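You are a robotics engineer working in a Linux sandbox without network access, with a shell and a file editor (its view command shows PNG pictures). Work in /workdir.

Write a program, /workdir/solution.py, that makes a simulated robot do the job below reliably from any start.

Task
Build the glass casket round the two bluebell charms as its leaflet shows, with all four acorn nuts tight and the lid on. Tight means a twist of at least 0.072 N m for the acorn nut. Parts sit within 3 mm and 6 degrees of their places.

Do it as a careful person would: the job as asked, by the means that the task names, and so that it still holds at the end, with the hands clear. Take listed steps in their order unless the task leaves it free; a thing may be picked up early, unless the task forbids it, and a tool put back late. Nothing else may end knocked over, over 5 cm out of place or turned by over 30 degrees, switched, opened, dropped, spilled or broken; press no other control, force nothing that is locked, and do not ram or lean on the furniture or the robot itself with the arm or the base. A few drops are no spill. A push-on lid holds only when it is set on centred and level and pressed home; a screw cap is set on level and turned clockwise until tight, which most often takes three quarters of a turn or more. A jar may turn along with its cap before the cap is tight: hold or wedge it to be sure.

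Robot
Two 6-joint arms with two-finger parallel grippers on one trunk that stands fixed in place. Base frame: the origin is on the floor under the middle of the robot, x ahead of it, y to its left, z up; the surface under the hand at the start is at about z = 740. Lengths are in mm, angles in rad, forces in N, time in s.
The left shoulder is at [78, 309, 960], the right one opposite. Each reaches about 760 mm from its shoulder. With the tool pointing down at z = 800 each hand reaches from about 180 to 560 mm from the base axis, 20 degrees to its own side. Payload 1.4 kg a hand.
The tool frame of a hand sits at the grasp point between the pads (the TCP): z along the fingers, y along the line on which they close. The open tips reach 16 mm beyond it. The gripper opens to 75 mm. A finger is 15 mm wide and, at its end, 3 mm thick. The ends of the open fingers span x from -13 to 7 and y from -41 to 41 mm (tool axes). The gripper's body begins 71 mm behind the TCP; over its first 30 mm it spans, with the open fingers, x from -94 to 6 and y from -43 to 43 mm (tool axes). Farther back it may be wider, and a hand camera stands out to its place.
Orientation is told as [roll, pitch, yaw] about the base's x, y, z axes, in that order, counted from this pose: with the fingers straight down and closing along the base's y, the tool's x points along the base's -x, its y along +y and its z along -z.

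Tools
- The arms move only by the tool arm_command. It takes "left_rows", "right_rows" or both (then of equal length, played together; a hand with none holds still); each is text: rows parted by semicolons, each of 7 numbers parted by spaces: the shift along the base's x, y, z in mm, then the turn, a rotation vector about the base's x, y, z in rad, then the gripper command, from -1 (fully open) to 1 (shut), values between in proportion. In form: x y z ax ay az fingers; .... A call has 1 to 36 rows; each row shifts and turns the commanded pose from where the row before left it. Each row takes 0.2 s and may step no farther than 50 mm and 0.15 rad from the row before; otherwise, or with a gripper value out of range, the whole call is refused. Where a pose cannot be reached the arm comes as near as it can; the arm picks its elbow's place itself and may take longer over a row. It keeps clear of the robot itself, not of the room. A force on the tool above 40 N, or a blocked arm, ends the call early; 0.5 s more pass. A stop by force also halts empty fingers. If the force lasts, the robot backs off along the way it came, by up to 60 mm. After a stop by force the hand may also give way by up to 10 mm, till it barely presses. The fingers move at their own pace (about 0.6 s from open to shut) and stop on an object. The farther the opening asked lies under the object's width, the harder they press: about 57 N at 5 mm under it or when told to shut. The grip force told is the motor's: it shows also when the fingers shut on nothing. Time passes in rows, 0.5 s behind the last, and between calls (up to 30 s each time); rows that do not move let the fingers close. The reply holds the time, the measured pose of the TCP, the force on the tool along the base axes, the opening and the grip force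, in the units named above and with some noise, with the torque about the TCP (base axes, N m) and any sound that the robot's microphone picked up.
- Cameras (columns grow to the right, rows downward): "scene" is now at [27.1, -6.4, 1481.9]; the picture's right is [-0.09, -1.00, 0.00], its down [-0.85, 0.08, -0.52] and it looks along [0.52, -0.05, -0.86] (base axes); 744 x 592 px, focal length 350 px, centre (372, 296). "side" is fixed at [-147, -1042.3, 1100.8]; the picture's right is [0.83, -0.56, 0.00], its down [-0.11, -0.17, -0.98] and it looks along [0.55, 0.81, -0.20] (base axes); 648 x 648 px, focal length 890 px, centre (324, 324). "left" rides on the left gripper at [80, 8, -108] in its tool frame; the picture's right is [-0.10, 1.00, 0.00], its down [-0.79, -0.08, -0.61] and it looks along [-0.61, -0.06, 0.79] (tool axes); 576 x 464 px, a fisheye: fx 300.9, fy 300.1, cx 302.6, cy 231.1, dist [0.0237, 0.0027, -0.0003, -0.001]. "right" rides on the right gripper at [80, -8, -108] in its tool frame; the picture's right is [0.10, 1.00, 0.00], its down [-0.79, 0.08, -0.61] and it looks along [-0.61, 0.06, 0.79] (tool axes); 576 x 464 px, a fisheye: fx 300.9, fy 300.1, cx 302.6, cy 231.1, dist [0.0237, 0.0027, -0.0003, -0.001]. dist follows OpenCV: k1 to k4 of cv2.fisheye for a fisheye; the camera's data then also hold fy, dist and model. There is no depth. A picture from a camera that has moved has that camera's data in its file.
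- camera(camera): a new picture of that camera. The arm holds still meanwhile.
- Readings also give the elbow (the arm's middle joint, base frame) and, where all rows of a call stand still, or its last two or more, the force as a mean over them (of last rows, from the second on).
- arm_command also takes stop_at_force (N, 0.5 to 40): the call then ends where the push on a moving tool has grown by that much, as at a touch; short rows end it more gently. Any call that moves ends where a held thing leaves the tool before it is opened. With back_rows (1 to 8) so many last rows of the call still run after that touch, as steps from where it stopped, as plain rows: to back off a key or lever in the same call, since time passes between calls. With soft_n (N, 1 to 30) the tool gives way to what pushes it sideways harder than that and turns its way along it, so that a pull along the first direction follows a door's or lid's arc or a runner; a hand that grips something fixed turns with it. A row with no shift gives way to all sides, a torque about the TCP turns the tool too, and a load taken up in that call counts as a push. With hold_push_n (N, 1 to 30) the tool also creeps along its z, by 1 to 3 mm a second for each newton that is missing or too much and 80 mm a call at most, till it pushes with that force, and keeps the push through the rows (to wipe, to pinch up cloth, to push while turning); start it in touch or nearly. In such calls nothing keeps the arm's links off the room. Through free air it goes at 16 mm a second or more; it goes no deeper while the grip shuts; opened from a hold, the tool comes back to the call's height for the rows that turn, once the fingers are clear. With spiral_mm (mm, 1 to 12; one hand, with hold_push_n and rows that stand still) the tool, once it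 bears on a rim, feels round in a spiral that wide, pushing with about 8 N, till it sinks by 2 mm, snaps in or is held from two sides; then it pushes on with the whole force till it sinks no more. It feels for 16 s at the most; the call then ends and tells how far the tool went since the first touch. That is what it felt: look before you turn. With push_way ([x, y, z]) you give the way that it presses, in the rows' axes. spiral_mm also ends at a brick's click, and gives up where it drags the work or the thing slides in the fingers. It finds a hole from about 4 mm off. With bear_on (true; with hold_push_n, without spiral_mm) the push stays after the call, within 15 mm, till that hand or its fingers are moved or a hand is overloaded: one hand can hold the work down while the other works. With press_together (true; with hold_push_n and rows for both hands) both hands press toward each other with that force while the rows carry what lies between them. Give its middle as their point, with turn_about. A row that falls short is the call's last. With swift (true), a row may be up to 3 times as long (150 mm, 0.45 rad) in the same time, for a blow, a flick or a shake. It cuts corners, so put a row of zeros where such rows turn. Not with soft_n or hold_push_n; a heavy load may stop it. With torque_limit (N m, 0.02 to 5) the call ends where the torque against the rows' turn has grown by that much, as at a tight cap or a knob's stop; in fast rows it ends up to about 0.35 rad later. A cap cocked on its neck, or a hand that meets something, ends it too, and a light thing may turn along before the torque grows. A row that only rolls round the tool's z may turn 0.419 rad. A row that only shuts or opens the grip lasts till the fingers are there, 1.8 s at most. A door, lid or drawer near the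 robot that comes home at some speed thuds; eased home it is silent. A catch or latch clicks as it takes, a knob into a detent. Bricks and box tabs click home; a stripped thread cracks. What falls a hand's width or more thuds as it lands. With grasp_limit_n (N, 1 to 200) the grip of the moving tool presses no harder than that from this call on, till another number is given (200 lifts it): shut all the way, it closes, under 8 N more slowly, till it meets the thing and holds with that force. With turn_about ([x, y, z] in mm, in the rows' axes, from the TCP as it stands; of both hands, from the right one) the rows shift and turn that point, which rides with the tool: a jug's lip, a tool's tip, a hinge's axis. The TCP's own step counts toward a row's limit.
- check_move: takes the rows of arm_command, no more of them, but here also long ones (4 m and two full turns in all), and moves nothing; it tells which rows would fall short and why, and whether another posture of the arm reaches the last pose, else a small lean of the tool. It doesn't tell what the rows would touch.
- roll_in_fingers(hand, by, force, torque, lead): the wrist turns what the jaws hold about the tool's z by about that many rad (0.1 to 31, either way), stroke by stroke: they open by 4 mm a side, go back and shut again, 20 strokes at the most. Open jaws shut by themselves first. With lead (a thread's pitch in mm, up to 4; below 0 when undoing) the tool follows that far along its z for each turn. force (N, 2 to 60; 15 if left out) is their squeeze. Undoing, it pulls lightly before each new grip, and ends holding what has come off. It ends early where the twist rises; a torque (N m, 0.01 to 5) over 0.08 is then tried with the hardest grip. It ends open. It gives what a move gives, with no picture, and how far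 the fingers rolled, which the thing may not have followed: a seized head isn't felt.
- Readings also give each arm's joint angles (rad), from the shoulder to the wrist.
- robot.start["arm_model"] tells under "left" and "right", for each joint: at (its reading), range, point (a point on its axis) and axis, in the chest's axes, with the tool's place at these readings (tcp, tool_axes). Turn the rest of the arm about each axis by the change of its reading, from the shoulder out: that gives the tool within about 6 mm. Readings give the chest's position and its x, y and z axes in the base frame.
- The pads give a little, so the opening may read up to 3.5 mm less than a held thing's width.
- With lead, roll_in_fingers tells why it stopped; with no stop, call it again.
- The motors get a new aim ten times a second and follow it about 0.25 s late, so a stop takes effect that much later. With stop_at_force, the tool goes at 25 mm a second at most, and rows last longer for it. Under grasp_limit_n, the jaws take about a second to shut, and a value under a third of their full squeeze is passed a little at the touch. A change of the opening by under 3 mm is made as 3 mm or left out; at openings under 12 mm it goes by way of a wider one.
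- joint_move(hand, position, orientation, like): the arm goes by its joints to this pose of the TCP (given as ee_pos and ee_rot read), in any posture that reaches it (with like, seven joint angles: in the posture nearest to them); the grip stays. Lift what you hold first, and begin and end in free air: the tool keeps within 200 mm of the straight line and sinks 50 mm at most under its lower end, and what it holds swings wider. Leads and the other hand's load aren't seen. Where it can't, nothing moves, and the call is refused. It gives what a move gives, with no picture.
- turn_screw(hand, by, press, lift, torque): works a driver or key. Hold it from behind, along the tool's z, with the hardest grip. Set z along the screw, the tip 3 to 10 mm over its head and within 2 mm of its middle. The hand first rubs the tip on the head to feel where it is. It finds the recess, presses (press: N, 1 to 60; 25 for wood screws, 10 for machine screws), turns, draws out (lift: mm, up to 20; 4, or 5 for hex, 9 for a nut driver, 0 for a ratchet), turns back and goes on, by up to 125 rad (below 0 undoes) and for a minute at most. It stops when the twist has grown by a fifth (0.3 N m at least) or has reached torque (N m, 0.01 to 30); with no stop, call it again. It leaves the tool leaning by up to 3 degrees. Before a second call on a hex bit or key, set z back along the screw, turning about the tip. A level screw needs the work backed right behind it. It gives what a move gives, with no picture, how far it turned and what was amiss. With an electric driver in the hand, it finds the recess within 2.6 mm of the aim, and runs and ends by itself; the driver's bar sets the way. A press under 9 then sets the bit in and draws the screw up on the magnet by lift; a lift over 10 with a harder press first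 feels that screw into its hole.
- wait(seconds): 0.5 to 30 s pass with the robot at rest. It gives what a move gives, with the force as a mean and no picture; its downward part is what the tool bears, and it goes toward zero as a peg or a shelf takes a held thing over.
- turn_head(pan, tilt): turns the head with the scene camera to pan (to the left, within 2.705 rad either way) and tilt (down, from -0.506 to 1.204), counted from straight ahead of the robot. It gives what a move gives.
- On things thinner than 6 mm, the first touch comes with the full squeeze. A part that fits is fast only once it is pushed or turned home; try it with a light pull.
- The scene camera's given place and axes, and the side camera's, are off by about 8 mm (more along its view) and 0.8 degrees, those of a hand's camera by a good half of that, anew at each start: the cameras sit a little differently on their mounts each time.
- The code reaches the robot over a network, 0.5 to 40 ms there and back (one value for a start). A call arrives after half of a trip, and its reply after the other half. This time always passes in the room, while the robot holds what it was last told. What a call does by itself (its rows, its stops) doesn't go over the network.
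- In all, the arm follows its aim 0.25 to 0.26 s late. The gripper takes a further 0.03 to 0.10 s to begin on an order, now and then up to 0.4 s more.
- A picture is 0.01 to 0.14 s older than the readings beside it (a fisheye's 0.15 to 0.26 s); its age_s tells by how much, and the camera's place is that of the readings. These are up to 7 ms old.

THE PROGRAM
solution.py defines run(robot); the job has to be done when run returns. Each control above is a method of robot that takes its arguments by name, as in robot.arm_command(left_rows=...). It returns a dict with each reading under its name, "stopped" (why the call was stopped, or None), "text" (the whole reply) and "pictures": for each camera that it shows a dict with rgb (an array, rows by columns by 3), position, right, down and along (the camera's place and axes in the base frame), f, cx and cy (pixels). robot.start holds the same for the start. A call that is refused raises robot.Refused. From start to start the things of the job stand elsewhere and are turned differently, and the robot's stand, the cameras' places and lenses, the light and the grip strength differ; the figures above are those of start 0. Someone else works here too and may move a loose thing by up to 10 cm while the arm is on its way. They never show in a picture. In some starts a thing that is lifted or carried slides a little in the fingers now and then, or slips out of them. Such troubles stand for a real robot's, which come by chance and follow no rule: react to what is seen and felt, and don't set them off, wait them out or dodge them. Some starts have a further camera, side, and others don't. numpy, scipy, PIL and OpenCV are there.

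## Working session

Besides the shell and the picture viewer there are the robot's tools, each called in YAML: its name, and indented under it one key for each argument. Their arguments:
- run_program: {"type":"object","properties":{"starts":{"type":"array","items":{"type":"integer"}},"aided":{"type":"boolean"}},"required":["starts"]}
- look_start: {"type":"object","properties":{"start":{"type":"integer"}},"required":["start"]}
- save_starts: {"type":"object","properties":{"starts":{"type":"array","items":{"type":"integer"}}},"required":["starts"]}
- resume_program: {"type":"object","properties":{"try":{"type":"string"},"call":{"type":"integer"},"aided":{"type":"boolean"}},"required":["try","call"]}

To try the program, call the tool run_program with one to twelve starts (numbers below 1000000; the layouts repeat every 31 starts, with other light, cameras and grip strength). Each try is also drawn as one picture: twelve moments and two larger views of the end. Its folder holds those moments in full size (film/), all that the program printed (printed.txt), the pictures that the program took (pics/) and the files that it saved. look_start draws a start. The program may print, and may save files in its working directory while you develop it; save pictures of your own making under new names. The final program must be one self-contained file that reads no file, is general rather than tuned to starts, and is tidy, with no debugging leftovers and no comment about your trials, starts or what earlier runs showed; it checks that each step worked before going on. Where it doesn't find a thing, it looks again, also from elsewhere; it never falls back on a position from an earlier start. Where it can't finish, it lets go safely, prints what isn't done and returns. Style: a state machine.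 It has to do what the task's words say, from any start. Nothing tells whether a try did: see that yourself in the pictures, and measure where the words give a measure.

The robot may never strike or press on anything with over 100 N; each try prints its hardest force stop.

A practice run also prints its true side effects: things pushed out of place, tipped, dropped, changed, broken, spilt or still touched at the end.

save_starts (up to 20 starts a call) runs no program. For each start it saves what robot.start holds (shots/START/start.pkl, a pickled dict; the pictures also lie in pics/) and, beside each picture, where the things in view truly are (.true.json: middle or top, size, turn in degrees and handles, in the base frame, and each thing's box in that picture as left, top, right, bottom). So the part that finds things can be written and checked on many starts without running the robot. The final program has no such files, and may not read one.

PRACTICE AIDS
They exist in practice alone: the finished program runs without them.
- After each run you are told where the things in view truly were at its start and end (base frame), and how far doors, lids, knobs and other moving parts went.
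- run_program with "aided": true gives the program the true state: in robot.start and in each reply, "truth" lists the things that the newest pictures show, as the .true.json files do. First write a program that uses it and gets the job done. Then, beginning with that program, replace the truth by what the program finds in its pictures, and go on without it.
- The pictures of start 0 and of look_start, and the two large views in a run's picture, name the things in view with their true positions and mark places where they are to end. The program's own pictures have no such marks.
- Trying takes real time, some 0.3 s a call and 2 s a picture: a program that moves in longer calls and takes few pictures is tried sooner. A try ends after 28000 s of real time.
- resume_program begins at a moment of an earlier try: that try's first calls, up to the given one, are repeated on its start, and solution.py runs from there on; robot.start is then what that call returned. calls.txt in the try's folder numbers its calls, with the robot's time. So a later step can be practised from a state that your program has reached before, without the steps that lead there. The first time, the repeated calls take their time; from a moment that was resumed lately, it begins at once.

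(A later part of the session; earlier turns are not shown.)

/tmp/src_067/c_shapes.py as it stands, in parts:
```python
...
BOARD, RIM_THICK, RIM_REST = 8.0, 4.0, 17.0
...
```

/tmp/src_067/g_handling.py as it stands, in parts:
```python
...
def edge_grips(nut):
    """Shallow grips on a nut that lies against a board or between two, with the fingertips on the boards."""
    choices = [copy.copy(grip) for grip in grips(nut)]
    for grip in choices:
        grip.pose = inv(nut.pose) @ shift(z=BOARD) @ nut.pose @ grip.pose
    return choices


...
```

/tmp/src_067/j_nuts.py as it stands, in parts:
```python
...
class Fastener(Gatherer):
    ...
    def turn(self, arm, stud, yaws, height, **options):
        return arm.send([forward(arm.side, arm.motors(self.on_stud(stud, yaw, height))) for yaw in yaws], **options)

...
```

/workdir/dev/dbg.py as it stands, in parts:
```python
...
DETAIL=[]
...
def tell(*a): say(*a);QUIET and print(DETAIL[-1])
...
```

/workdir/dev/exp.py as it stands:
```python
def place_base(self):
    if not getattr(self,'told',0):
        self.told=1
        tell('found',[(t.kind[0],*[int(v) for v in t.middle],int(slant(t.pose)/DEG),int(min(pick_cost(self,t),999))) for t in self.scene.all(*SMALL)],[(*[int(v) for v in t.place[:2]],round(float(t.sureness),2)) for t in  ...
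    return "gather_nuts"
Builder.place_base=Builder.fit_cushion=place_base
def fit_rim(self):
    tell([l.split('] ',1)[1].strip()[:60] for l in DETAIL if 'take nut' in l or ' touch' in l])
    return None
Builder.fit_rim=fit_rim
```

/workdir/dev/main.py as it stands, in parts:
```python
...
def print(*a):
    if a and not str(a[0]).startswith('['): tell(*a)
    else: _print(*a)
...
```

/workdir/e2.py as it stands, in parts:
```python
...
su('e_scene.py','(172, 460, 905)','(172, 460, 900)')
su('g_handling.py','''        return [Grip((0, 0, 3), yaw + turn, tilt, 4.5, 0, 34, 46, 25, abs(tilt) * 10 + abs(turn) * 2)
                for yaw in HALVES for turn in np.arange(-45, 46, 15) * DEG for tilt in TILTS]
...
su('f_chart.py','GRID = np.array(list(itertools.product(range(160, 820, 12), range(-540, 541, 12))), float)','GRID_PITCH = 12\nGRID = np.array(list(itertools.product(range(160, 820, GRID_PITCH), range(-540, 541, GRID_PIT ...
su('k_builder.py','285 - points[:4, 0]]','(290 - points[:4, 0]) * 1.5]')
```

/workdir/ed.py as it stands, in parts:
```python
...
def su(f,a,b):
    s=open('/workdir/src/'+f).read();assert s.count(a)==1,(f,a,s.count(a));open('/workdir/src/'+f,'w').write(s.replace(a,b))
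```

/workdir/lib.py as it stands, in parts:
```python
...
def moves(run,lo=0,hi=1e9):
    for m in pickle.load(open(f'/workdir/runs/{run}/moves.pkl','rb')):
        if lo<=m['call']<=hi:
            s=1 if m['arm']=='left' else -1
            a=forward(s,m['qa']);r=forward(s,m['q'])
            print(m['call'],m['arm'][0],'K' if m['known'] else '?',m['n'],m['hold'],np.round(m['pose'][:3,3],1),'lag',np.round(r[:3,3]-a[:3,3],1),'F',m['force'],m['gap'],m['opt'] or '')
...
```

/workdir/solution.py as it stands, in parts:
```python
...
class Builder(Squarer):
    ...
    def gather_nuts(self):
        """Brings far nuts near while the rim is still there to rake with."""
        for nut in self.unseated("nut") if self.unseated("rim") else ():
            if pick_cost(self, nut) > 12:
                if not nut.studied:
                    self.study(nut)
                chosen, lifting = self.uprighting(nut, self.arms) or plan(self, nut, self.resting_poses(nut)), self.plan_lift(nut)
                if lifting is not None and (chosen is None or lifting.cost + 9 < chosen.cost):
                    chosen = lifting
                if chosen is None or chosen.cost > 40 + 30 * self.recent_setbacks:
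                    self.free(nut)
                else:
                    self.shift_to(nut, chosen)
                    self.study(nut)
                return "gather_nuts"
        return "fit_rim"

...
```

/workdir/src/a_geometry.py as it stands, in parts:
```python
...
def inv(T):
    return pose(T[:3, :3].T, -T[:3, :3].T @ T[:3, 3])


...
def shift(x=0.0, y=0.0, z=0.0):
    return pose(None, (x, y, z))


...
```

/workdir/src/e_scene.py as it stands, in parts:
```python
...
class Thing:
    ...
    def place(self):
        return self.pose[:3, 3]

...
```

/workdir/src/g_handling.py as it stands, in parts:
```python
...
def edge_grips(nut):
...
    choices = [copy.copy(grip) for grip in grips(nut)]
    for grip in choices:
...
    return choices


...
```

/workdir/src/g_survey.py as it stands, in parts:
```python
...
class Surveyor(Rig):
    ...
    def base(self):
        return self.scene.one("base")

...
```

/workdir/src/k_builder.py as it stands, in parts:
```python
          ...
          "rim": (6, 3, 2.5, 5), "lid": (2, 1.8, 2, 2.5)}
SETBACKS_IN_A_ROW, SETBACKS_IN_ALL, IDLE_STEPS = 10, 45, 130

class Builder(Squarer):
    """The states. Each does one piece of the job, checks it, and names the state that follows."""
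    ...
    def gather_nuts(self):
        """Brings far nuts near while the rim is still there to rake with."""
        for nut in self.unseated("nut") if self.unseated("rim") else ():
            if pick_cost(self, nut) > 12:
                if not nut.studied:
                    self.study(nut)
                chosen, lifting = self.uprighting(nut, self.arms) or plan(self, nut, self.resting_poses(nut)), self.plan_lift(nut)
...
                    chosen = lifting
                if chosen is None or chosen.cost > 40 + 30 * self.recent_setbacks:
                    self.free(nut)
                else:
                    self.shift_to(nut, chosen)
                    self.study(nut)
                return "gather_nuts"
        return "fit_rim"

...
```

run_program:
  starts: [249,280,311,253,284,273,304,298,294,296,302,308]
  aided: true

```text
start 249: the program ran to its end; ended at 259 s after 110 calls; force stops 0; side effects: none; picture: runs/069_start249/film.png
truly, at the start (base frame, mm): casket base middle [561.0, 133.0, 773.0], turned 59.0 degrees; velvet cushion middle [403.0, 164.0, 746.0], turned 27.0 degrees; bluebell charm middle [355.0, -48.0, 746.0], turned 84.0 degrees; bluebell charm middle [773.0, -202.0, 752.0], turned 159.0 degrees; long pane middle [611.0, 360.0, 771.0], turned -77.0 degrees; short pane middle [564.0, 349.0, 771.0], turned -77.0 degrees; long pane middle [517.0, 338.0, 771.0], turned -77.0 degrees; short pane middle [470.0, 327.0, 771.0], turned -77.0 degrees; casket rim middle [569.0, -56.0, 759.0], turned -96.0 degrees; casket lid middle [449.0, -59.0, 753.0], turned -92.0 degrees; acorn nut middle [344.0, -1.0, 747.0], turned 157.0 degrees; acorn nut middle [373.0, -114.0, 747.0], turned -128.0 degrees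; acorn nut middle [368.0, 93.0, 747.0], turned -3.0 degrees; acorn nut middle [548.0, -251.0, 746.0], turned -130.0 degrees; rim board middle [569.0, -56.0, 748.0], turned -96.0 degrees; fluted bead middle [460.0, -295.0, 752.0], turned 0.0 degrees
truly, at the end (base frame, mm): casket base middle [561.0, 133.0, 773.0], turned 59.0 degrees; velvet cushion middle [403.0, 164.0, 746.0], turned 27.0 degrees; bluebell charm middle [355.0, -48.0, 746.0], turned 84.0 degrees; bluebell charm middle [773.0, -202.0, 752.0], turned 159.0 degrees; long pane middle [611.0, 360.0, 771.0], turned -77.0 degrees; short pane middle [564.0, 349.0, 771.0], turned -77.0 degrees; long pane middle [517.0, 338.0, 771.0], turned -77.0 degrees; short pane middle [470.0, 327.0, 771.0], turned -77.0 degrees; casket rim middle [569.0, -56.0, 759.0], turned -96.0 degrees; casket lid middle [449.0, -59.0, 753.0], turned -92.0 degrees; acorn nut middle [344.0, -1.0, 747.0], turned 157.0 degrees; acorn nut middle [373.0, -114.0, 747.0], turned -128.0 degrees; acorn nut middle [368.0, 93.0, 747.0], turned -3.0 degrees; acorn nut middle [398.0, -154.0, 746.0], turned -150.0 degrees; fluted bead middle [460.0, -295.0, 752.0], turned 0.0 degrees; spare green bead middle [515.0, -295.0, 758.0], turned 0.0 degrees
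[86] found [('c', 363, -48, 744, 0, 0), ('n', 348, -2, 746, 89, 0), ('n', 367, 92, 746, 89, 0), ('n', 374, -112, 746, 89, 0), ('n', 550, -251, 746, 89, 15), ('c', 772, -192, 748, 10, 999)] [(631, -211, 0.91), (520, -349, 0.64)]
[110] ['take nut right tilt 10 cost 2.22 (555.4 -256.5 746.5 yaw 134', 'touch -0.38 (0.34 -0.42 -0.38 | 0.01 -0.13 0.19)']
[110] END None setbacks 0 tight 0 seated 0

start 280: the program ran to its end; ended at 312 s after 140 calls; force stops 0; side effects: none; picture: runs/069_start280/film.png
truly, at the start (base frame, mm): casket base middle [561.0, 133.0, 773.0], turned 59.0 degrees; velvet cushion middle [403.0, 164.0, 746.0], turned 27.0 degrees; bluebell charm middle [355.0, -48.0, 746.0], turned 84.0 degrees; bluebell charm middle [773.0, -202.0, 752.0], turned 159.0 degrees; long pane middle [611.0, 360.0, 771.0], turned -77.0 degrees; short pane middle [564.0, 349.0, 771.0], turned -77.0 degrees; long pane middle [517.0, 338.0, 771.0], turned -77.0 degrees; short pane middle [470.0, 327.0, 771.0], turned -77.0 degrees; casket rim middle [569.0, -56.0, 759.0], turned -96.0 degrees; casket lid middle [449.0, -59.0, 753.0], turned -92.0 degrees; acorn nut middle [344.0, -1.0, 747.0], turned 157.0 degrees; acorn nut middle [373.0, -114.0, 747.0], turned -128.0 degrees; acorn nut middle [368.0, 93.0, 747.0], turned -3.0 degrees; acorn nut middle [548.0, -251.0, 746.0], turned -130.0 degrees; glass pearl middle [460.0, -395.0, 755.0], turned 0.0 degrees; faceted bead middle [460.0, -345.0, 758.0], turned 0.0 degrees
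truly, at the end (base frame, mm): casket base middle [561.0, 133.0, 773.0], turned 59.0 degrees; velvet cushion middle [403.0, 164.0, 746.0], turned 27.0 degrees; bluebell charm middle [355.0, -48.0, 746.0], turned 84.0 degrees; bluebell charm middle [773.0, -202.0, 752.0], turned 160.0 degrees; long pane middle [611.0, 360.0, 771.0], turned -77.0 degrees; short pane middle [564.0, 349.0, 771.0], turned -77.0 degrees; long pane middle [517.0, 338.0, 771.0], turned -77.0 degrees; short pane middle [470.0, 327.0, 771.0], turned -77.0 degrees; casket rim middle [569.0, -56.0, 759.0], turned -96.0 degrees; casket lid middle [449.0, -59.0, 753.0], turned -92.0 degrees; acorn nut middle [344.0, -1.0, 747.0], turned 157.0 degrees; acorn nut middle [373.0, -114.0, 747.0], turned -128.0 degrees; acorn nut middle [368.0, 93.0, 747.0], turned -3.0 degrees; acorn nut middle [375.0, -166.0, 746.0], turned -144.0 degrees; fluted bead middle [460.0, -295.0, 752.0], turned 0.0 degrees; spare green bead middle [515.0, -295.0, 758.0], turned 0.0 degrees
[77] found [('c', 364, -48, 744, 0, 0), ('c', 773, -191, 748, 12, 999), ('n', 367, 92, 746, 89, 0), ('n', 347, -3, 746, 89, 0), ('n', 374, -112, 746, 89, 0), ('n', 550, -251, 746, 90, 16)] [(630, -209, 0.89), (520, -345, 0.67)]
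[88] gather_nuts: the nut was missed by the fingers
[106] gather_nuts: the nut was missed by the fingers
[140] ['take nut right tilt 15 cost 2.54 (556.2 -256.3 746.4 yaw 138', 'touch -0.16 (0.12 0.13 -0.16 | -0.11 -0.07 -0.00)', 'take nut right tilt 30 cost 3.65 (556.2 -258.5 746.5 yaw 136', 'touch -0.05 (0.01 0.92 -0.05 | -0.24 0.26 0.23)', 'take nut right tilt 45 cost 4.81 (562.3 -258.4 746.5 yaw 134', 'touch 0.01 (2.70 1.36 0.01 | -0.29 -0.50 0.09)']
[140] END None setbacks 2 tight 0 seated 0

start 311: the program ran to its end; ended at 369 s after 162 calls; force stops 0; side effects: none; picture: runs/069_start311/film.png
truly, at the start (base frame, mm): casket base middle [561.0, 133.0, 773.0], turned 59.0 degrees; velvet cushion middle [403.0, 164.0, 746.0], turned 27.0 degrees; bluebell charm middle [355.0, -48.0, 746.0], turned 84.0 degrees; bluebell charm middle [773.0, -202.0, 752.0], turned 159.0 degrees; long pane middle [611.0, 360.0, 771.0], turned -77.0 degrees; short pane middle [564.0, 349.0, 771.0], turned -77.0 degrees; long pane middle [517.0, 338.0, 771.0], turned -77.0 degrees; short pane middle [470.0, 327.0, 771.0], turned -77.0 degrees; casket rim middle [569.0, -56.0, 759.0], turned -96.0 degrees; casket lid middle [449.0, -59.0, 753.0], turned -92.0 degrees; acorn nut middle [344.0, -1.0, 747.0], turned 157.0 degrees; acorn nut middle [373.0, -114.0, 747.0], turned -128.0 degrees; acorn nut middle [368.0, 93.0, 747.0], turned -3.0 degrees; acorn nut middle [548.0, -251.0, 746.0], turned -130.0 degrees; fluted bead middle [460.0, -295.0, 752.0], turned 0.0 degrees; spare green bead middle [515.0, -295.0, 758.0], turned 0.0 degrees
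truly, at the end (base frame, mm): casket base middle [561.0, 133.0, 773.0], turned 59.0 degrees; velvet cushion middle [403.0, 164.0, 746.0], turned 27.0 degrees; bluebell charm middle [355.0, -48.0, 746.0], turned 84.0 degrees; bluebell charm middle [775.0, -202.0, 752.0], turned 157.0 degrees; long pane middle [611.0, 360.0, 771.0], turned -77.0 degrees; short pane middle [564.0, 349.0, 771.0], turned -77.0 degrees; long pane middle [517.0, 338.0, 771.0], turned -77.0 degrees; short pane middle [470.0, 327.0, 771.0], turned -77.0 degrees; casket rim middle [569.0, -56.0, 759.0], turned -96.0 degrees; casket lid middle [449.0, -59.0, 753.0], turned -92.0 degrees; acorn nut middle [344.0, -1.0, 747.0], turned 157.0 degrees; acorn nut middle [373.0, -114.0, 747.0], turned -128.0 degrees; acorn nut middle [368.0, 93.0, 747.0], turned -3.0 degrees; acorn nut middle [382.0, -166.0, 746.0], turned -112.0 degrees; fluted bead middle [460.0, -295.0, 752.0], turned 0.0 degrees; spare green bead middle [515.0, -295.0, 758.0], turned 0.0 degrees
[77] found [('c', 775, -191, 749, 19, 999), ('n', 367, 92, 746, 89, 0), ('n', 375, -113, 746, 90, 0), ('c', 364, -48, 744, 0, 0), ('n', 347, -2, 746, 90, 0), ('n', 551, -252, 746, 89, 13)] [(631, -210, 0.89), (516, -346, 0.54)]
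[91] gather_nuts: the nut was missed by the fingers
[110] gather_nuts: the nut was missed by the fingers
[130] gather_nuts: the nut was missed by the fingers
[162] ['take nut right tilt 15 cost 2.58 (556.1 -257.3 746.5 yaw 136', 'touch -0.35 (0.37 -0.03 -0.35 | -0.08 0.11 0.20)', 'take nut right tilt 30 cost 3.7 (564.0 -252.3 746.5 yaw 136.', 'touch 0.09 (0.66 0.75 0.09 | 0.00 -0.06 0.30)', 'take nut right tilt 45 cost 4.85 (570.0 -252.5 746.5 yaw 136', 'touch -0.26 (3.31 1.12 -0.26 | 0.09 -0.70 0.13)', 'take nut right tilt 0 cost 6.86 (578.8 -246.4 746.5 yaw 141.', 'touch -0.36 (1.48 0.84 -0.36 | 0.12 -0.06 0.36)']
[162] END None setbacks 3 tight 0 seated 0

start 253: the program ran to its end; ended at 373 s after 147 calls; force stops 0; side effects: none; picture: runs/069_start253/film.png
truly, at the start (base frame, mm): casket base middle [518.0, -110.0, 773.0], turned 74.0 degrees; velvet cushion middle [429.0, 38.0, 746.0], turned 167.0 degrees; bluebell charm middle [192.0, -229.0, 754.0], turned -46.0 degrees; bluebell charm middle [301.0, -411.0, 754.0], turned -113.0 degrees; long pane middle [694.0, 50.0, 771.0], turned -121.0 degrees; short pane middle [653.0, 74.0, 771.0], turned -121.0 degrees; long pane middle [611.0, 99.0, 771.0], turned -121.0 degrees; short pane middle [570.0, 123.0, 771.0], turned -121.0 degrees; casket rim middle [390.0, -267.0, 759.0], turned -133.0 degrees; casket lid middle [326.0, -156.0, 753.0], turned -132.0 degrees; acorn nut middle [402.0, -449.0, 747.0], turned 19.0 degrees; acorn nut middle [305.0, -47.0, 747.0], turned 100.0 degrees; acorn nut middle [517.0, -472.0, 747.0], turned 44.0 degrees; acorn nut middle [349.0, 1.0, 747.0], turned 81.0 degrees; acorn board middle [258.0, -343.0, 744.0], turned -137.0 degrees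; rim board middle [390.0, -267.0, 748.0], turned -133.0 degrees
truly, at the end (base frame, mm): casket base middle [518.0, -110.0, 773.0], turned 74.0 degrees; velvet cushion middle [429.0, 38.0, 746.0], turned 167.0 degrees; bluebell charm middle [192.0, -229.0, 754.0], turned -46.0 degrees; bluebell charm middle [301.0, -411.0, 754.0], turned -113.0 degrees; long pane middle [694.0, 50.0, 771.0], turned -121.0 degrees; short pane middle [653.0, 74.0, 771.0], turned -121.0 degrees; long pane middle [611.0, 99.0, 771.0], turned -121.0 degrees; short pane middle [570.0, 123.0, 771.0], turned -121.0 degrees; casket rim middle [390.0, -267.0, 759.0], turned -133.0 degrees; casket lid middle [399.0, -61.0, 753.0], turned 77.0 degrees; acorn nut middle [370.0, -521.0, 746.0], turned 157.0 degrees; acorn nut middle [305.0, -47.0, 747.0], turned 100.0 degrees; acorn nut middle [349.0, 1.0, 747.0], turned 81.0 degrees; acorn board middle [258.0, -343.0, 744.0], turned -137.0 degrees; rim board middle [390.0, -267.0, 748.0], turned -133.0 degrees; fluted bead middle [152.0, -357.0, 752.0], turned -45.0 degrees
[120] find_parts: not found: a charm
[147] found [('c', 294, -407, 752, 0, 0), ('n', 348, -2, 746, 89, 0), ('n', 306, -48, 746, 90, 0), ('n', 516, -473, 746, 90, 10), ('n', 372, -519, 746, 90, 1), ('c', 185, -234, 751, 0, 16)] [(259, -344, 0.78), (157, -435, 0.51)]
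[147] []
[147] END None setbacks 1 tight 0 seated 0

start 284: the program ran to its end; ended at 295 s after 117 calls; force stops 0; side effects: none; picture: runs/069_start284/film.png
truly, at the start (base frame, mm): casket base middle [518.0, -110.0, 773.0], turned 74.0 degrees; velvet cushion middle [429.0, 38.0, 746.0], turned 167.0 degrees; bluebell charm middle [192.0, -229.0, 754.0], turned -46.0 degrees; bluebell charm middle [301.0, -411.0, 754.0], turned -113.0 degrees; long pane middle [694.0, 50.0, 771.0], turned -121.0 degrees; short pane middle [653.0, 74.0, 771.0], turned -121.0 degrees; long pane middle [611.0, 99.0, 771.0], turned -121.0 degrees; short pane middle [570.0, 123.0, 771.0], turned -121.0 degrees; casket rim middle [390.0, -267.0, 759.0], turned -133.0 degrees; casket lid middle [326.0, -156.0, 753.0], turned -132.0 degrees; acorn nut middle [402.0, -449.0, 747.0], turned 19.0 degrees; acorn nut middle [305.0, -47.0, 747.0], turned 100.0 degrees; acorn nut middle [517.0, -472.0, 747.0], turned 44.0 degrees; acorn nut middle [349.0, 1.0, 747.0], turned 81.0 degrees; acorn board middle [258.0, -343.0, 744.0], turned -137.0 degrees; rim board middle [390.0, -267.0, 748.0], turned -133.0 degrees
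truly, at the end (base frame, mm): casket base middle [518.0, -110.0, 773.0], turned 74.0 degrees; velvet cushion middle [429.0, 38.0, 746.0], turned 167.0 degrees; bluebell charm middle [192.0, -229.0, 754.0], turned -46.0 degrees; bluebell charm middle [301.0, -411.0, 754.0], turned -113.0 degrees; long pane middle [694.0, 50.0, 771.0], turned -121.0 degrees; short pane middle [653.0, 74.0, 771.0], turned -121.0 degrees; long pane middle [611.0, 99.0, 771.0], turned -121.0 degrees; short pane middle [570.0, 123.0, 771.0], turned -121.0 degrees; casket rim middle [390.0, -267.0, 759.0], turned -133.0 degrees; casket lid middle [326.0, -156.0, 753.0], turned -132.0 degrees; acorn nut middle [402.0, -449.0, 747.0], turned 19.0 degrees; acorn nut middle [305.0, -47.0, 747.0], turned 100.0 degrees; acorn nut middle [504.0, -478.0, 746.0], turned -82.0 degrees; acorn nut middle [349.0, 1.0, 747.0], turned 81.0 degrees; rim board middle [390.0, -267.0, 748.0], turned -133.0 degrees; barrel bead middle [230.0, -435.0, 756.0], turned -45.0 degrees
[96] found [('c', 294, -407, 752, 0, 0), ('n', 349, -2, 746, 89, 0), ('n', 305, -48, 746, 89, 0), ('n', 516, -473, 746, 90, 13), ('n', 402, -450, 746, 89, 0), ('c', 185, -235, 751, 0, 11)] [(258, -340, 0.78), (156, -436, 0.43)]
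[106] gather_nuts: the nut was missed by the fingers
[117] ['take nut right tilt 45 cost 14.65 (511.4 -478.2 746.4 yaw 44', 'touch 0.04 (1.16 -0.81 0.04 | -0.09 -0.18 -0.53)']
[117] END None setbacks 1 tight 0 seated 0

start 273: the program ran to its end; ended at 231 s after 101 calls; force stops 0; side effects: none; picture: runs/069_start273/film.png
truly, at the start (base frame, mm): casket base middle [533.0, 13.0, 773.0], turned 179.0 degrees; velvet cushion middle [398.0, 104.0, 746.0], turned 70.0 degrees; bluebell charm middle [767.0, -330.0, 746.0], turned 167.0 degrees; bluebell charm middle [364.0, -424.0, 746.0], turned 125.0 degrees; long pane middle [624.0, 245.0, 771.0], turned -88.0 degrees; short pane middle [576.0, 244.0, 771.0], turned -88.0 degrees; long pane middle [528.0, 243.0, 771.0], turned -88.0 degrees; short pane middle [480.0, 241.0, 771.0], turned -88.0 degrees; casket rim middle [560.0, -158.0, 759.0], turned -90.0 degrees; casket lid middle [413.0, -120.0, 753.0], turned 7.0 degrees; acorn nut middle [543.0, -283.0, 754.0], turned 47.0 degrees; acorn nut middle [424.0, -26.0, 747.0], turned -6.0 degrees; acorn nut middle [344.0, -216.0, 747.0], turned 88.0 degrees; acorn nut middle [550.0, -334.0, 746.0], turned -67.0 degrees; fluted bead middle [460.0, -395.0, 752.0], turned 0.0 degrees; acorn board middle [537.0, -286.0, 744.0], turned -91.0 degrees
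truly, at the end (base frame, mm): casket base middle [533.0, 13.0, 773.0], turned 179.0 degrees; velvet cushion middle [398.0, 104.0, 746.0], turned 70.0 degrees; bluebell charm middle [767.0, -330.0, 746.0], turned 167.0 degrees; bluebell charm middle [364.0, -424.0, 746.0], turned 125.0 degrees; long pane middle [624.0, 245.0, 771.0], turned -88.0 degrees; short pane middle [576.0, 244.0, 771.0], turned -88.0 degrees; long pane middle [528.0, 243.0, 771.0], turned -88.0 degrees; short pane middle [480.0, 241.0, 771.0], turned -88.0 degrees; casket rim middle [560.0, -158.0, 759.0], turned -90.0 degrees; casket lid middle [413.0, -120.0, 753.0], turned 7.0 degrees; acorn nut middle [543.0, -283.0, 754.0], turned 47.0 degrees; acorn nut middle [424.0, -26.0, 747.0], turned -6.0 degrees; acorn nut middle [344.0, -216.0, 747.0], turned 88.0 degrees; acorn nut middle [401.0, -204.0, 746.0], turned -90.0 degrees; acorn board middle [537.0, -286.0, 744.0], turned -91.0 degrees; rim board middle [560.0, -158.0, 748.0], turned -90.0 degrees
[77] found [('c', 372, -419, 744, 0, 0), ('n', 422, -25, 746, 89, 1), ('c', 769, -322, 744, 0, 999), ('n', 544, -284, 754, 90, 1), ('n', 548, -336, 746, 89, 15), ('n', 344, -217, 746, 90, 0)] [(538, -286, 0.88), (523, -446, 0.57)]
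[101] ['take nut right tilt 10 cost 2.54 (542.1 -339.2 746.5 yaw 23.', 'touch -0.9 (1.43 -0.84 -0.90 | -0.03 -0.03 0.20)']
[101] END None setbacks 0 tight 0 seated 0

start 304: the program ran to its end; ended at 234 s after 102 calls; force stops 0; side effects: none; picture: runs/069_start304/film.png
truly, at the start (base frame, mm): casket base middle [533.0, 13.0, 773.0], turned 179.0 degrees; velvet cushion middle [398.0, 104.0, 746.0], turned 70.0 degrees; bluebell charm middle [767.0, -330.0, 746.0], turned 167.0 degrees; bluebell charm middle [364.0, -424.0, 746.0], turned 125.0 degrees; long pane middle [624.0, 245.0, 771.0], turned -88.0 degrees; short pane middle [576.0, 244.0, 771.0], turned -88.0 degrees; long pane middle [528.0, 243.0, 771.0], turned -88.0 degrees; short pane middle [480.0, 241.0, 771.0], turned -88.0 degrees; casket rim middle [560.0, -158.0, 759.0], turned -90.0 degrees; casket lid middle [413.0, -120.0, 753.0], turned 7.0 degrees; acorn nut middle [543.0, -283.0, 754.0], turned 47.0 degrees; acorn nut middle [424.0, -26.0, 747.0], turned -6.0 degrees; acorn nut middle [344.0, -216.0, 747.0], turned 88.0 degrees; acorn nut middle [550.0, -334.0, 746.0], turned -67.0 degrees; fluted bead middle [460.0, -395.0, 752.0], turned 0.0 degrees; acorn board middle [537.0, -286.0, 744.0], turned -91.0 degrees
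truly, at the end (base frame, mm): casket base middle [533.0, 13.0, 773.0], turned 179.0 degrees; velvet cushion middle [398.0, 104.0, 746.0], turned 70.0 degrees; bluebell charm middle [767.0, -330.0, 746.0], turned 167.0 degrees; bluebell charm middle [364.0, -424.0, 746.0], turned 125.0 degrees; long pane middle [624.0, 245.0, 771.0], turned -88.0 degrees; short pane middle [576.0, 244.0, 771.0], turned -88.0 degrees; long pane middle [528.0, 243.0, 771.0], turned -88.0 degrees; short pane middle [480.0, 241.0, 771.0], turned -88.0 degrees; casket rim middle [560.0, -158.0, 759.0], turned -90.0 degrees; casket lid middle [413.0, -120.0, 753.0], turned 7.0 degrees; acorn nut middle [543.0, -283.0, 754.0], turned 47.0 degrees; acorn nut middle [424.0, -26.0, 747.0], turned -6.0 degrees; acorn nut middle [344.0, -216.0, 747.0], turned 88.0 degrees; acorn nut middle [398.0, -204.0, 746.0], turned -90.0 degrees; acorn board middle [537.0, -286.0, 744.0], turned -91.0 degrees; rim board middle [560.0, -158.0, 748.0], turned -90.0 degrees
[77] found [('c', 372, -420, 744, 0, 0), ('c', 768, -322, 743, 0, 999), ('n', 345, -217, 746, 90, 0), ('n', 422, -25, 746, 89, 1), ('n', 548, -336, 746, 90, 15), ('n', 544, -284, 754, 89, 1)] [(538, -286, 0.84), (523, -447, 0.52)]
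[102] ['take nut right tilt 10 cost 2.54 (542.0 -339.1 746.4 yaw 24.', 'touch -0.36 (0.65 -0.03 -0.36 | 0.03 0.08 0.00)']
[102] END None setbacks 0 tight 0 seated 0

start 298: the program ran to its end; ended at 410 s after 185 calls; force stops 0; side effects: none; picture: runs/069_start298/film.png
truly, at the start (base frame, mm): casket base middle [520.0, 120.0, 773.0], turned -86.0 degrees; velvet cushion middle [347.0, 135.0, 746.0], turned 55.0 degrees; bluebell charm middle [361.0, -111.0, 746.0], turned 65.0 degrees; bluebell charm middle [726.0, -136.0, 746.0], turned -61.0 degrees; long pane middle [511.0, 344.0, 771.0], turned -97.0 degrees; short pane middle [463.0, 350.0, 771.0], turned -97.0 degrees; long pane middle [415.0, 356.0, 771.0], turned -97.0 degrees; short pane middle [368.0, 362.0, 771.0], turned -97.0 degrees; casket rim middle [527.0, -47.0, 759.0], turned -86.0 degrees; casket lid middle [340.0, -19.0, 753.0], turned -10.0 degrees; acorn nut middle [362.0, -173.0, 746.0], turned 126.0 degrees; acorn nut middle [302.0, -115.0, 747.0], turned 65.0 degrees; acorn nut middle [557.0, -157.0, 746.0], turned 39.0 degrees; acorn nut middle [435.0, 197.0, 747.0], turned 164.0 degrees; acorn board middle [459.0, -210.0, 744.0], turned -87.0 degrees; fluted bead middle [410.0, -295.0, 752.0], turned 0.0 degrees
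truly, at the end (base frame, mm): casket base middle [520.0, 120.0, 773.0], turned -86.0 degrees; velvet cushion middle [347.0, 135.0, 746.0], turned 55.0 degrees; bluebell charm middle [361.0, -111.0, 746.0], turned 65.0 degrees; bluebell charm middle [726.0, -136.0, 746.0], turned -61.0 degrees; long pane middle [511.0, 344.0, 771.0], turned -97.0 degrees; short pane middle [463.0, 350.0, 771.0], turned -97.0 degrees; long pane middle [415.0, 356.0, 771.0], turned -97.0 degrees; short pane middle [368.0, 362.0, 771.0], turned -97.0 degrees; casket rim middle [527.0, -47.0, 759.0], turned -86.0 degrees; casket lid middle [340.0, -19.0, 753.0], turned -10.0 degrees; acorn nut middle [409.0, -139.0, 746.0], turned 158.0 degrees; acorn nut middle [302.0, -115.0, 747.0], turned 65.0 degrees; acorn nut middle [389.0, 62.0, 746.0], turned 60.0 degrees; acorn nut middle [435.0, 197.0, 747.0], turned 164.0 degrees; acorn board middle [463.0, -219.0, 744.0], turned -84.0 degrees; rim board middle [527.0, -47.0, 748.0], turned -86.0 degrees
[77] found [('c', 720, -140, 744, 0, 999), ('c', 369, -115, 744, 0, 0), ('n', 437, 196, 746, 90, 1), ('n', 364, -172, 746, 89, 19), ('n', 302, -116, 746, 90, 0), ('n', 559, -159, 746, 90, 19)] [(461, -209, 0.91), (473, -348, 0.51)]
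[89] gather_nuts: the nut was missed by the fingers
[137] gather_nuts: the nut was missed by the fingers
[154] gather_nuts: the nut was missed by the fingers
[173] gather_nuts: the nut was missed by the fingers
[185] ['take nut right tilt 0 cost 2.0 (370.1 -167.8 746.4 yaw -140.', 'touch 0.05 (0.77 0.74 0.05 | 0.05 -0.49 0.17)', 'take nut right tilt -20 cost 4.09 (563.5 -164.5 746.4 yaw 12', 'touch -3.14 (1.86 1.72 -3.14 | 0.10 -0.64 0.40)', 'take nut right tilt 15 cost 3.15 (375.5 -171.1 746.4 yaw -14', 'touch 0.18 (-0.61 -0.18 0.18 | -0.22 0.31 -0.05)', 'take nut right tilt -15 cost 3.65 (383.8 -171.6 746.4 yaw -1', 'touch 1.54 (0.60 0.12 1.54 | -0.13 0.15 0.26)', 'take nut right tilt 35 cost 4.24 (386.2 -172.9 746.4 yaw -16', 'touch 0.22 (8.07 2.86 0.22 | 0.43 -2.14 0.13)']
[185] END None setbacks 4 tight 0 seated 0

start 294: the program ran to its end; ended at 322 s after 146 calls; force stops 0; side effects: none; picture: runs/069_start294/film.png
truly, at the start (base frame, mm): casket base middle [526.0, 35.0, 773.0], turned 49.0 degrees; velvet cushion middle [341.0, 202.0, 746.0], turned 115.0 degrees; bluebell charm middle [340.0, -389.0, 746.0], turned -143.0 degrees; bluebell charm middle [467.0, -141.0, 746.0], turned 94.0 degrees; long pane middle [585.0, 260.0, 771.0], turned -71.0 degrees; short pane middle [540.0, 244.0, 771.0], turned -71.0 degrees; long pane middle [494.0, 228.0, 771.0], turned -71.0 degrees; short pane middle [449.0, 212.0, 771.0], turned -71.0 degrees; casket rim middle [575.0, -161.0, 759.0], turned -95.0 degrees; casket lid middle [353.0, -133.0, 753.0], turned 118.0 degrees; acorn nut middle [438.0, -89.0, 747.0], turned 93.0 degrees; acorn nut middle [343.0, -16.0, 747.0], turned -49.0 degrees; acorn nut middle [334.0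, -270.0, 747.0], turned -165.0 degrees; faceted bead middle [460.0, -445.0, 758.0], turned 0.0 degrees; glass pearl middle [460.0, -495.0, 755.0], turned 0.0 degrees; fluted bead middle [460.0, -395.0, 752.0], turned 0.0 degrees
truly, at the end (base frame, mm): casket base middle [526.0, 35.0, 773.0], turned 49.0 degrees; velvet cushion middle [341.0, 202.0, 746.0], turned 115.0 degrees; bluebell charm middle [340.0, -389.0, 746.0], turned -143.0 degrees; bluebell charm middle [467.0, -141.0, 746.0], turned 94.0 degrees; long pane middle [585.0, 260.0, 771.0], turned -71.0 degrees; short pane middle [540.0, 244.0, 771.0], turned -71.0 degrees; long pane middle [494.0, 228.0, 771.0], turned -71.0 degrees; short pane middle [449.0, 212.0, 771.0], turned -71.0 degrees; casket rim middle [573.0, -158.0, 759.0], turned -94.0 degrees; casket lid middle [353.0, -133.0, 753.0], turned 118.0 degrees; acorn nut middle [438.0, -89.0, 747.0], turned 93.0 degrees; acorn nut middle [343.0, -16.0, 747.0], turned -49.0 degrees; acorn nut middle [334.0, -270.0, 747.0], turned -165.0 degrees; acorn nut middle [677.0, -259.0, 746.0], turned -114.0 degrees; barrel bead middle [570.0, -395.0, 756.0], turned 0.0 degrees; acorn board middle [510.0, -295.0, 744.0], turned -90.0 degrees
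[74] found [('c', 335, -381, 744, 0, 0), ('c', 476, -140, 744, 0, 0), ('n', 336, -269, 746, 90, 0), ('n', 439, -91, 746, 90, 0), ('n', 344, -14, 746, 90, 0), ('n', 751, -249, 746, 89, 999)] [(510, -294, 0.0), (523, -447, 0.42)]
[82] gather_nuts: the rim slipped out of the fingers
[146] []
[146] END None setbacks 1 tight 0 seated 0

start 296: the program ran to its end; ended at 175 s after 74 calls; force stops 0; side effects: none; picture: runs/069_start296/film.png
truly, at the start (base frame, mm): casket base middle [525.0, 17.0, 773.0], turned -80.0 degrees; velvet cushion middle [351.0, 33.0, 746.0], turned 123.0 degrees; bluebell charm middle [699.0, -164.0, 746.0], turned -174.0 degrees; bluebell charm middle [644.0, -300.0, 750.0], turned -82.0 degrees; long pane middle [572.0, 185.0, 771.0], turned -115.0 degrees; short pane middle [528.0, 205.0, 771.0], turned -115.0 degrees; long pane middle [485.0, 225.0, 771.0], turned -115.0 degrees; short pane middle [441.0, 245.0, 771.0], turned -115.0 degrees; casket rim middle [567.0, -164.0, 759.0], turned -90.0 degrees; casket lid middle [415.0, -123.0, 753.0], turned 179.0 degrees; acorn nut middle [360.0, -435.0, 747.0], turned -175.0 degrees; acorn nut middle [450.0, -210.0, 747.0], turned -62.0 degrees; acorn nut middle [445.0, -298.0, 755.0], turned 39.0 degrees; acorn nut middle [400.0, -394.0, 747.0], turned 119.0 degrees; acorn board middle [499.0, -309.0, 744.0], turned -86.0 degrees; fluted bead middle [460.0, -395.0, 752.0], turned 0.0 degrees
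truly, at the end (base frame, mm): casket base middle [525.0, 17.0, 773.0], turned -80.0 degrees; velvet cushion middle [351.0, 33.0, 746.0], turned 123.0 degrees; bluebell charm middle [699.0, -164.0, 746.0], turned -174.0 degrees; bluebell charm middle [644.0, -300.0, 750.0], turned -82.0 degrees; long pane middle [572.0, 185.0, 771.0], turned -115.0 degrees; short pane middle [528.0, 205.0, 771.0], turned -115.0 degrees; long pane middle [485.0, 225.0, 771.0], turned -115.0 degrees; short pane middle [441.0, 245.0, 771.0], turned -115.0 degrees; casket rim middle [567.0, -164.0, 759.0], turned -90.0 degrees; casket lid middle [415.0, -123.0, 753.0], turned 179.0 degrees; acorn nut middle [360.0, -435.0, 747.0], turned -175.0 degrees; acorn nut middle [450.0, -210.0, 747.0], turned -62.0 degrees; acorn nut middle [445.0, -298.0, 755.0], turned 39.0 degrees; acorn nut middle [400.0, -394.0, 747.0], turned 119.0 degrees; acorn board middle [499.0, -309.0, 744.0], turned -86.0 degrees; rim board middle [567.0, -164.0, 748.0], turned -90.0 degrees
[74] found [('c', 698, -156, 744, 0, 21), ('n', 362, -436, 746, 90, 0), ('c', 635, -303, 751, 18, 10), ('n', 446, -301, 754, 90, 0), ('n', 402, -397, 746, 90, 0), ('n', 449, -210, 746, 90, 0)] [(501, -311, 0.78), (524, -449, 0.61)]
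[74] []
[74] END None setbacks 0 tight 0 seated 0

start 302: the program ran to its end; ended at 175 s after 74 calls; force stops 0; side effects: none; picture: runs/069_start302/film.png
truly, at the start (base frame, mm): casket base middle [527.0, 94.0, 773.0], turned 102.0 degrees; velvet cushion middle [397.0, 102.0, 746.0], turned 82.0 degrees; bluebell charm middle [328.0, 4.0, 746.0], turned 14.0 degrees; bluebell charm middle [607.0, -264.0, 754.0], turned 75.0 degrees; long pane middle [505.0, 305.0, 771.0], turned -95.0 degrees; short pane middle [457.0, 309.0, 771.0], turned -95.0 degrees; long pane middle [410.0, 314.0, 771.0], turned -95.0 degrees; short pane middle [362.0, 318.0, 771.0], turned -95.0 degrees; casket rim middle [535.0, -105.0, 759.0], turned -90.0 degrees; casket lid middle [420.0, -119.0, 753.0], turned 93.0 degrees; acorn nut middle [318.0, -239.0, 747.0], turned 87.0 degrees; acorn nut middle [448.0, 0.0, 747.0], turned -95.0 degrees; acorn nut middle [288.0, -148.0, 747.0], turned -58.0 degrees; acorn nut middle [404.0, -20.0, 747.0], turned 89.0 degrees; acorn board middle [494.0, -246.0, 744.0], turned -98.0 degrees; fluted bead middle [410.0, -345.0, 752.0], turned 0.0 degrees
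truly, at the end (base frame, mm): casket base middle [527.0, 94.0, 773.0], turned 102.0 degrees; velvet cushion middle [397.0, 102.0, 746.0], turned 82.0 degrees; bluebell charm middle [328.0, 4.0, 746.0], turned 14.0 degrees; bluebell charm middle [607.0, -264.0, 754.0], turned 75.0 degrees; long pane middle [505.0, 305.0, 771.0], turned -95.0 degrees; short pane middle [457.0, 309.0, 771.0], turned -95.0 degrees; long pane middle [410.0, 314.0, 771.0], turned -95.0 degrees; short pane middle [362.0, 318.0, 771.0], turned -95.0 degrees; casket rim middle [535.0, -105.0, 759.0], turned -90.0 degrees; casket lid middle [420.0, -119.0, 753.0], turned 93.0 degrees; acorn nut middle [318.0, -239.0, 747.0], turned 87.0 degrees; acorn nut middle [448.0, 0.0, 747.0], turned -95.0 degrees; acorn nut middle [288.0, -148.0, 747.0], turned -58.0 degrees; acorn nut middle [404.0, -20.0, 747.0], turned 89.0 degrees; rim board middle [535.0, -105.0, 748.0], turned -90.0 degrees; acorn board middle [494.0, -246.0, 744.0], turned -98.0 degrees
[74] found [('c', 616, -266, 752, 0, 4), ('c', 330, -4, 744, 0, 0), ('n', 319, -241, 746, 89, 0), ('n', 405, -21, 746, 89, 0), ('n', 287, -146, 746, 90, 0), ('n', 448, 1, 746, 90, 0)] [(495, -246, 0.0), (473, -397, 0.39)]
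[74] []
[74] END None setbacks 0 tight 0 seated 0

start 308: the program ran to its end; ended at 197 s after 79 calls; force stops 0; side effects: none; picture: runs/069_start308/film.png
truly, at the start (base frame, mm): casket base middle [528.0, 109.0, 773.0], turned 1.0 degrees; velvet cushion middle [381.0, 189.0, 746.0], turned -98.0 degrees; bluebell charm middle [305.0, -247.0, 746.0], turned 149.0 degrees; bluebell charm middle [758.0, -160.0, 746.0], turned 41.0 degrees; long pane middle [540.0, 374.0, 771.0], turned -83.0 degrees; short pane middle [493.0, 368.0, 771.0], turned -83.0 degrees; long pane middle [445.0, 362.0, 771.0], turned -83.0 degrees; short pane middle [398.0, 356.0, 771.0], turned -83.0 degrees; casket rim middle [521.0, -51.0, 759.0], turned -79.0 degrees; casket lid middle [355.0, -68.0, 753.0], turned -90.0 degrees; acorn nut middle [306.0, 29.0, 747.0], turned -69.0 degrees; acorn nut middle [585.0, -194.0, 755.0], turned 38.0 degrees; acorn nut middle [320.0, 73.0, 747.0], turned -62.0 degrees; acorn nut middle [351.0, 31.0, 747.0], turned 137.0 degrees; acorn board middle [460.0, -195.0, 744.0], turned -90.0 degrees; rim board middle [521.0, -51.0, 748.0], turned -79.0 degrees
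truly, at the end (base frame, mm): casket base middle [528.0, 109.0, 773.0], turned 1.0 degrees; velvet cushion middle [381.0, 189.0, 746.0], turned -98.0 degrees; bluebell charm middle [305.0, -247.0, 746.0], turned 149.0 degrees; bluebell charm middle [758.0, -160.0, 746.0], turned 41.0 degrees; long pane middle [540.0, 374.0, 771.0], turned -83.0 degrees; short pane middle [493.0, 368.0, 771.0], turned -83.0 degrees; long pane middle [445.0, 362.0, 771.0], turned -83.0 degrees; short pane middle [398.0, 356.0, 771.0], turned -83.0 degrees; casket rim middle [521.0, -51.0, 759.0], turned -79.0 degrees; casket lid middle [355.0, -68.0, 753.0], turned -90.0 degrees; acorn nut middle [306.0, 29.0, 747.0], turned -69.0 degrees; acorn nut middle [585.0, -194.0, 755.0], turned 38.0 degrees; acorn nut middle [320.0, 73.0, 747.0], turned -62.0 degrees; acorn nut middle [351.0, 31.0, 747.0], turned 137.0 degrees; rim board middle [521.0, -51.0, 748.0], turned -79.0 degrees; acorn board middle [460.0, -195.0, 744.0], turned -90.0 degrees
[79] found [('c', 764, -167, 743, 0, 999), ('n', 584, -194, 754, 90, 1), ('n', 351, 29, 746, 90, 0), ('c', 309, -239, 744, 0, 0), ('n', 317, 74, 746, 90, 0), ('n', 303, 31, 746, 90, 0)] [(459, -199, 0.85), (470, -344, 0.6)]
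[79] []
[79] END None setbacks 0 tight 0 seated 0
```

```bash
cd /workdir && export OMP_NUM_THREADS=1 && sed -n '/    def shut/,/    def /p' src/d_arm.py; cat > e1.py <<'EOF'
from ed import *
su('g_handling.py','''        grip.pose = inv(nut.pose) @ shift(z=BOARD) @ nut.pose @ grip.pose
''','''        grip.pose, grip.force = inv(nut.pose) @ shift(z=BOARD) @ nut.pose @ grip.pose, 7
''')
su('g_handling.py','''"""Shallow grips on a nut that lies against a board or between two, with the fingertips on the boards."""''','''"""Light, shallow grips on a nut that lies against a board or between two, with the fingertips on the boards."""''')
su('k_builder.py','''                if lifting is not None and (chosen is None or lifting.cost + 9 < chosen.cost):
''','''                if lifting is not None and (chosen is None or lifting.cost + SHALLOW_COSTS[len(nut.failures) % 2] < chosen.cost):
''')
su('k_builder.py','SETBACKS_IN_A_ROW, ','SETBACKS_IN_A_ROW, ') if 0 else None
s=open('/workdir/src/k_builder.py').read();i=s.index('SETBACKS_IN_A_ROW');print(s[i-200:i+300])
EOF
python3 e1.py; python3 - <<'EOF'
from lib import *
moves('069_start280',82,90)
EOF
```

```text
    def shut(self, force):
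        self.grip = 1.0
        for _ in range(3):
            if not self.send([], hold=2, grasp_limit_n=force):
                break
        return self.gap

    def look(self):
 rather than seen.
BOUNDS = {"cushion": (1.8, 1.5, 2, 2.5), "charm": (2, 1.6, 3.5, 4), "long pane": (4, 8, 6, 6), "short pane": (4, 8, 6, 6),
          "rim": (6, 3, 2.5, 5), "lid": (2, 1.8, 2, 2.5)}
SETBACKS_IN_A_ROW, SETBACKS_IN_ALL, IDLE_STEPS = 10, 45, 130


class Builder(Squarer):
    """The states. Each does one piece of the job, checks it, and names the state that follows."""

    def __init__(self, robot):
        super().__init__(robot)
        self.nuts, self.tight = {}, set()
        
82 r K 1 1 [ 550.2 -250.3  768.2] lag [1.5 0.1 4.5] F [-0.5  0.1  1. ] 27.3 
83 r K 1 1 [ 549.7 -250.3  766.3] lag [1.  0.1 5.1] F [ 0.  -0.1  1.6] 27.3 
84 r K 1 1 [ 549.7 -250.3  766. ] lag [ 1.1 -0.1  7.3] F [0.5 0.3 2.9] 27.3 
85 r K 1 1 [ 549.7 -250.3  765.8] lag [ 1.1 -0.3  9.6] F [-1.5 -1.1  4.2] 27.3 
86 r K 0 2 [ 553.1 -249.5  769.5] lag [ 4.5  1.2 13.5] F [-1.5 -1.   1.7] 0.0 {'grasp_limit_n': 30}
87 r K 0 2 [ 552.6 -249.1  765.7] lag [3.9 1.8 9.7] F [-1.9 -0.3  3.6] 27.0 
88 r K 7 1 [ 546.5 -249.6  808.8] lag [-2.3  1.2 -7.2] F [-0.1  0.6 -0.3] 27.0 
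89 r K 21 2 [ 201.6 -501.1  999. ] lag [ 1.1 -1.4 -1. ] F [ 0.3 -1.2  1.1] 27.0 
```

```bash
cd /workdir && export OMP_NUM_THREADS=1 && cat > e1.py <<'EOF'
from ed import *
su('k_builder.py','''SETBACKS_IN_A_ROW, SETBACKS_IN_ALL, IDLE_STEPS = 10, 45, 130
''','''SETBACKS_IN_A_ROW, SETBACKS_IN_ALL, IDLE_STEPS = 10, 45, 130
# What speaks against a shallow grip on a nut. After a miss, the other kind of grip has its turn.
SHALLOW_COSTS = (30, 0)
''')
EOF
python3 e1.py; cat >> dev/exp.py <<'EOF'
_pb=Builder.place_base
def pb(self):
    global SHALLOW_COSTS
    if not getattr(self,'told',0):
        self.told=1
        SHALLOW_COSTS=(60,60) if int(self.base.place[0]*1000)%12<5 else (5,5)
        tell('mode',SHALLOW_COSTS)
    return "gather_nuts"
Builder.place_base=Builder.fit_cushion=pb
def fit_rim(self):
    tell([l.split('] ',1)[1].strip()[15:62].replace('tilt ','t').replace('cost ','c') for l in DETAIL if 'take nut' in l])
    return None
Builder.fit_rim=fit_rim
EOF
python3 build.py dbg QUIET=True MAXSET=4 exp main
```

```text
(no output)
```

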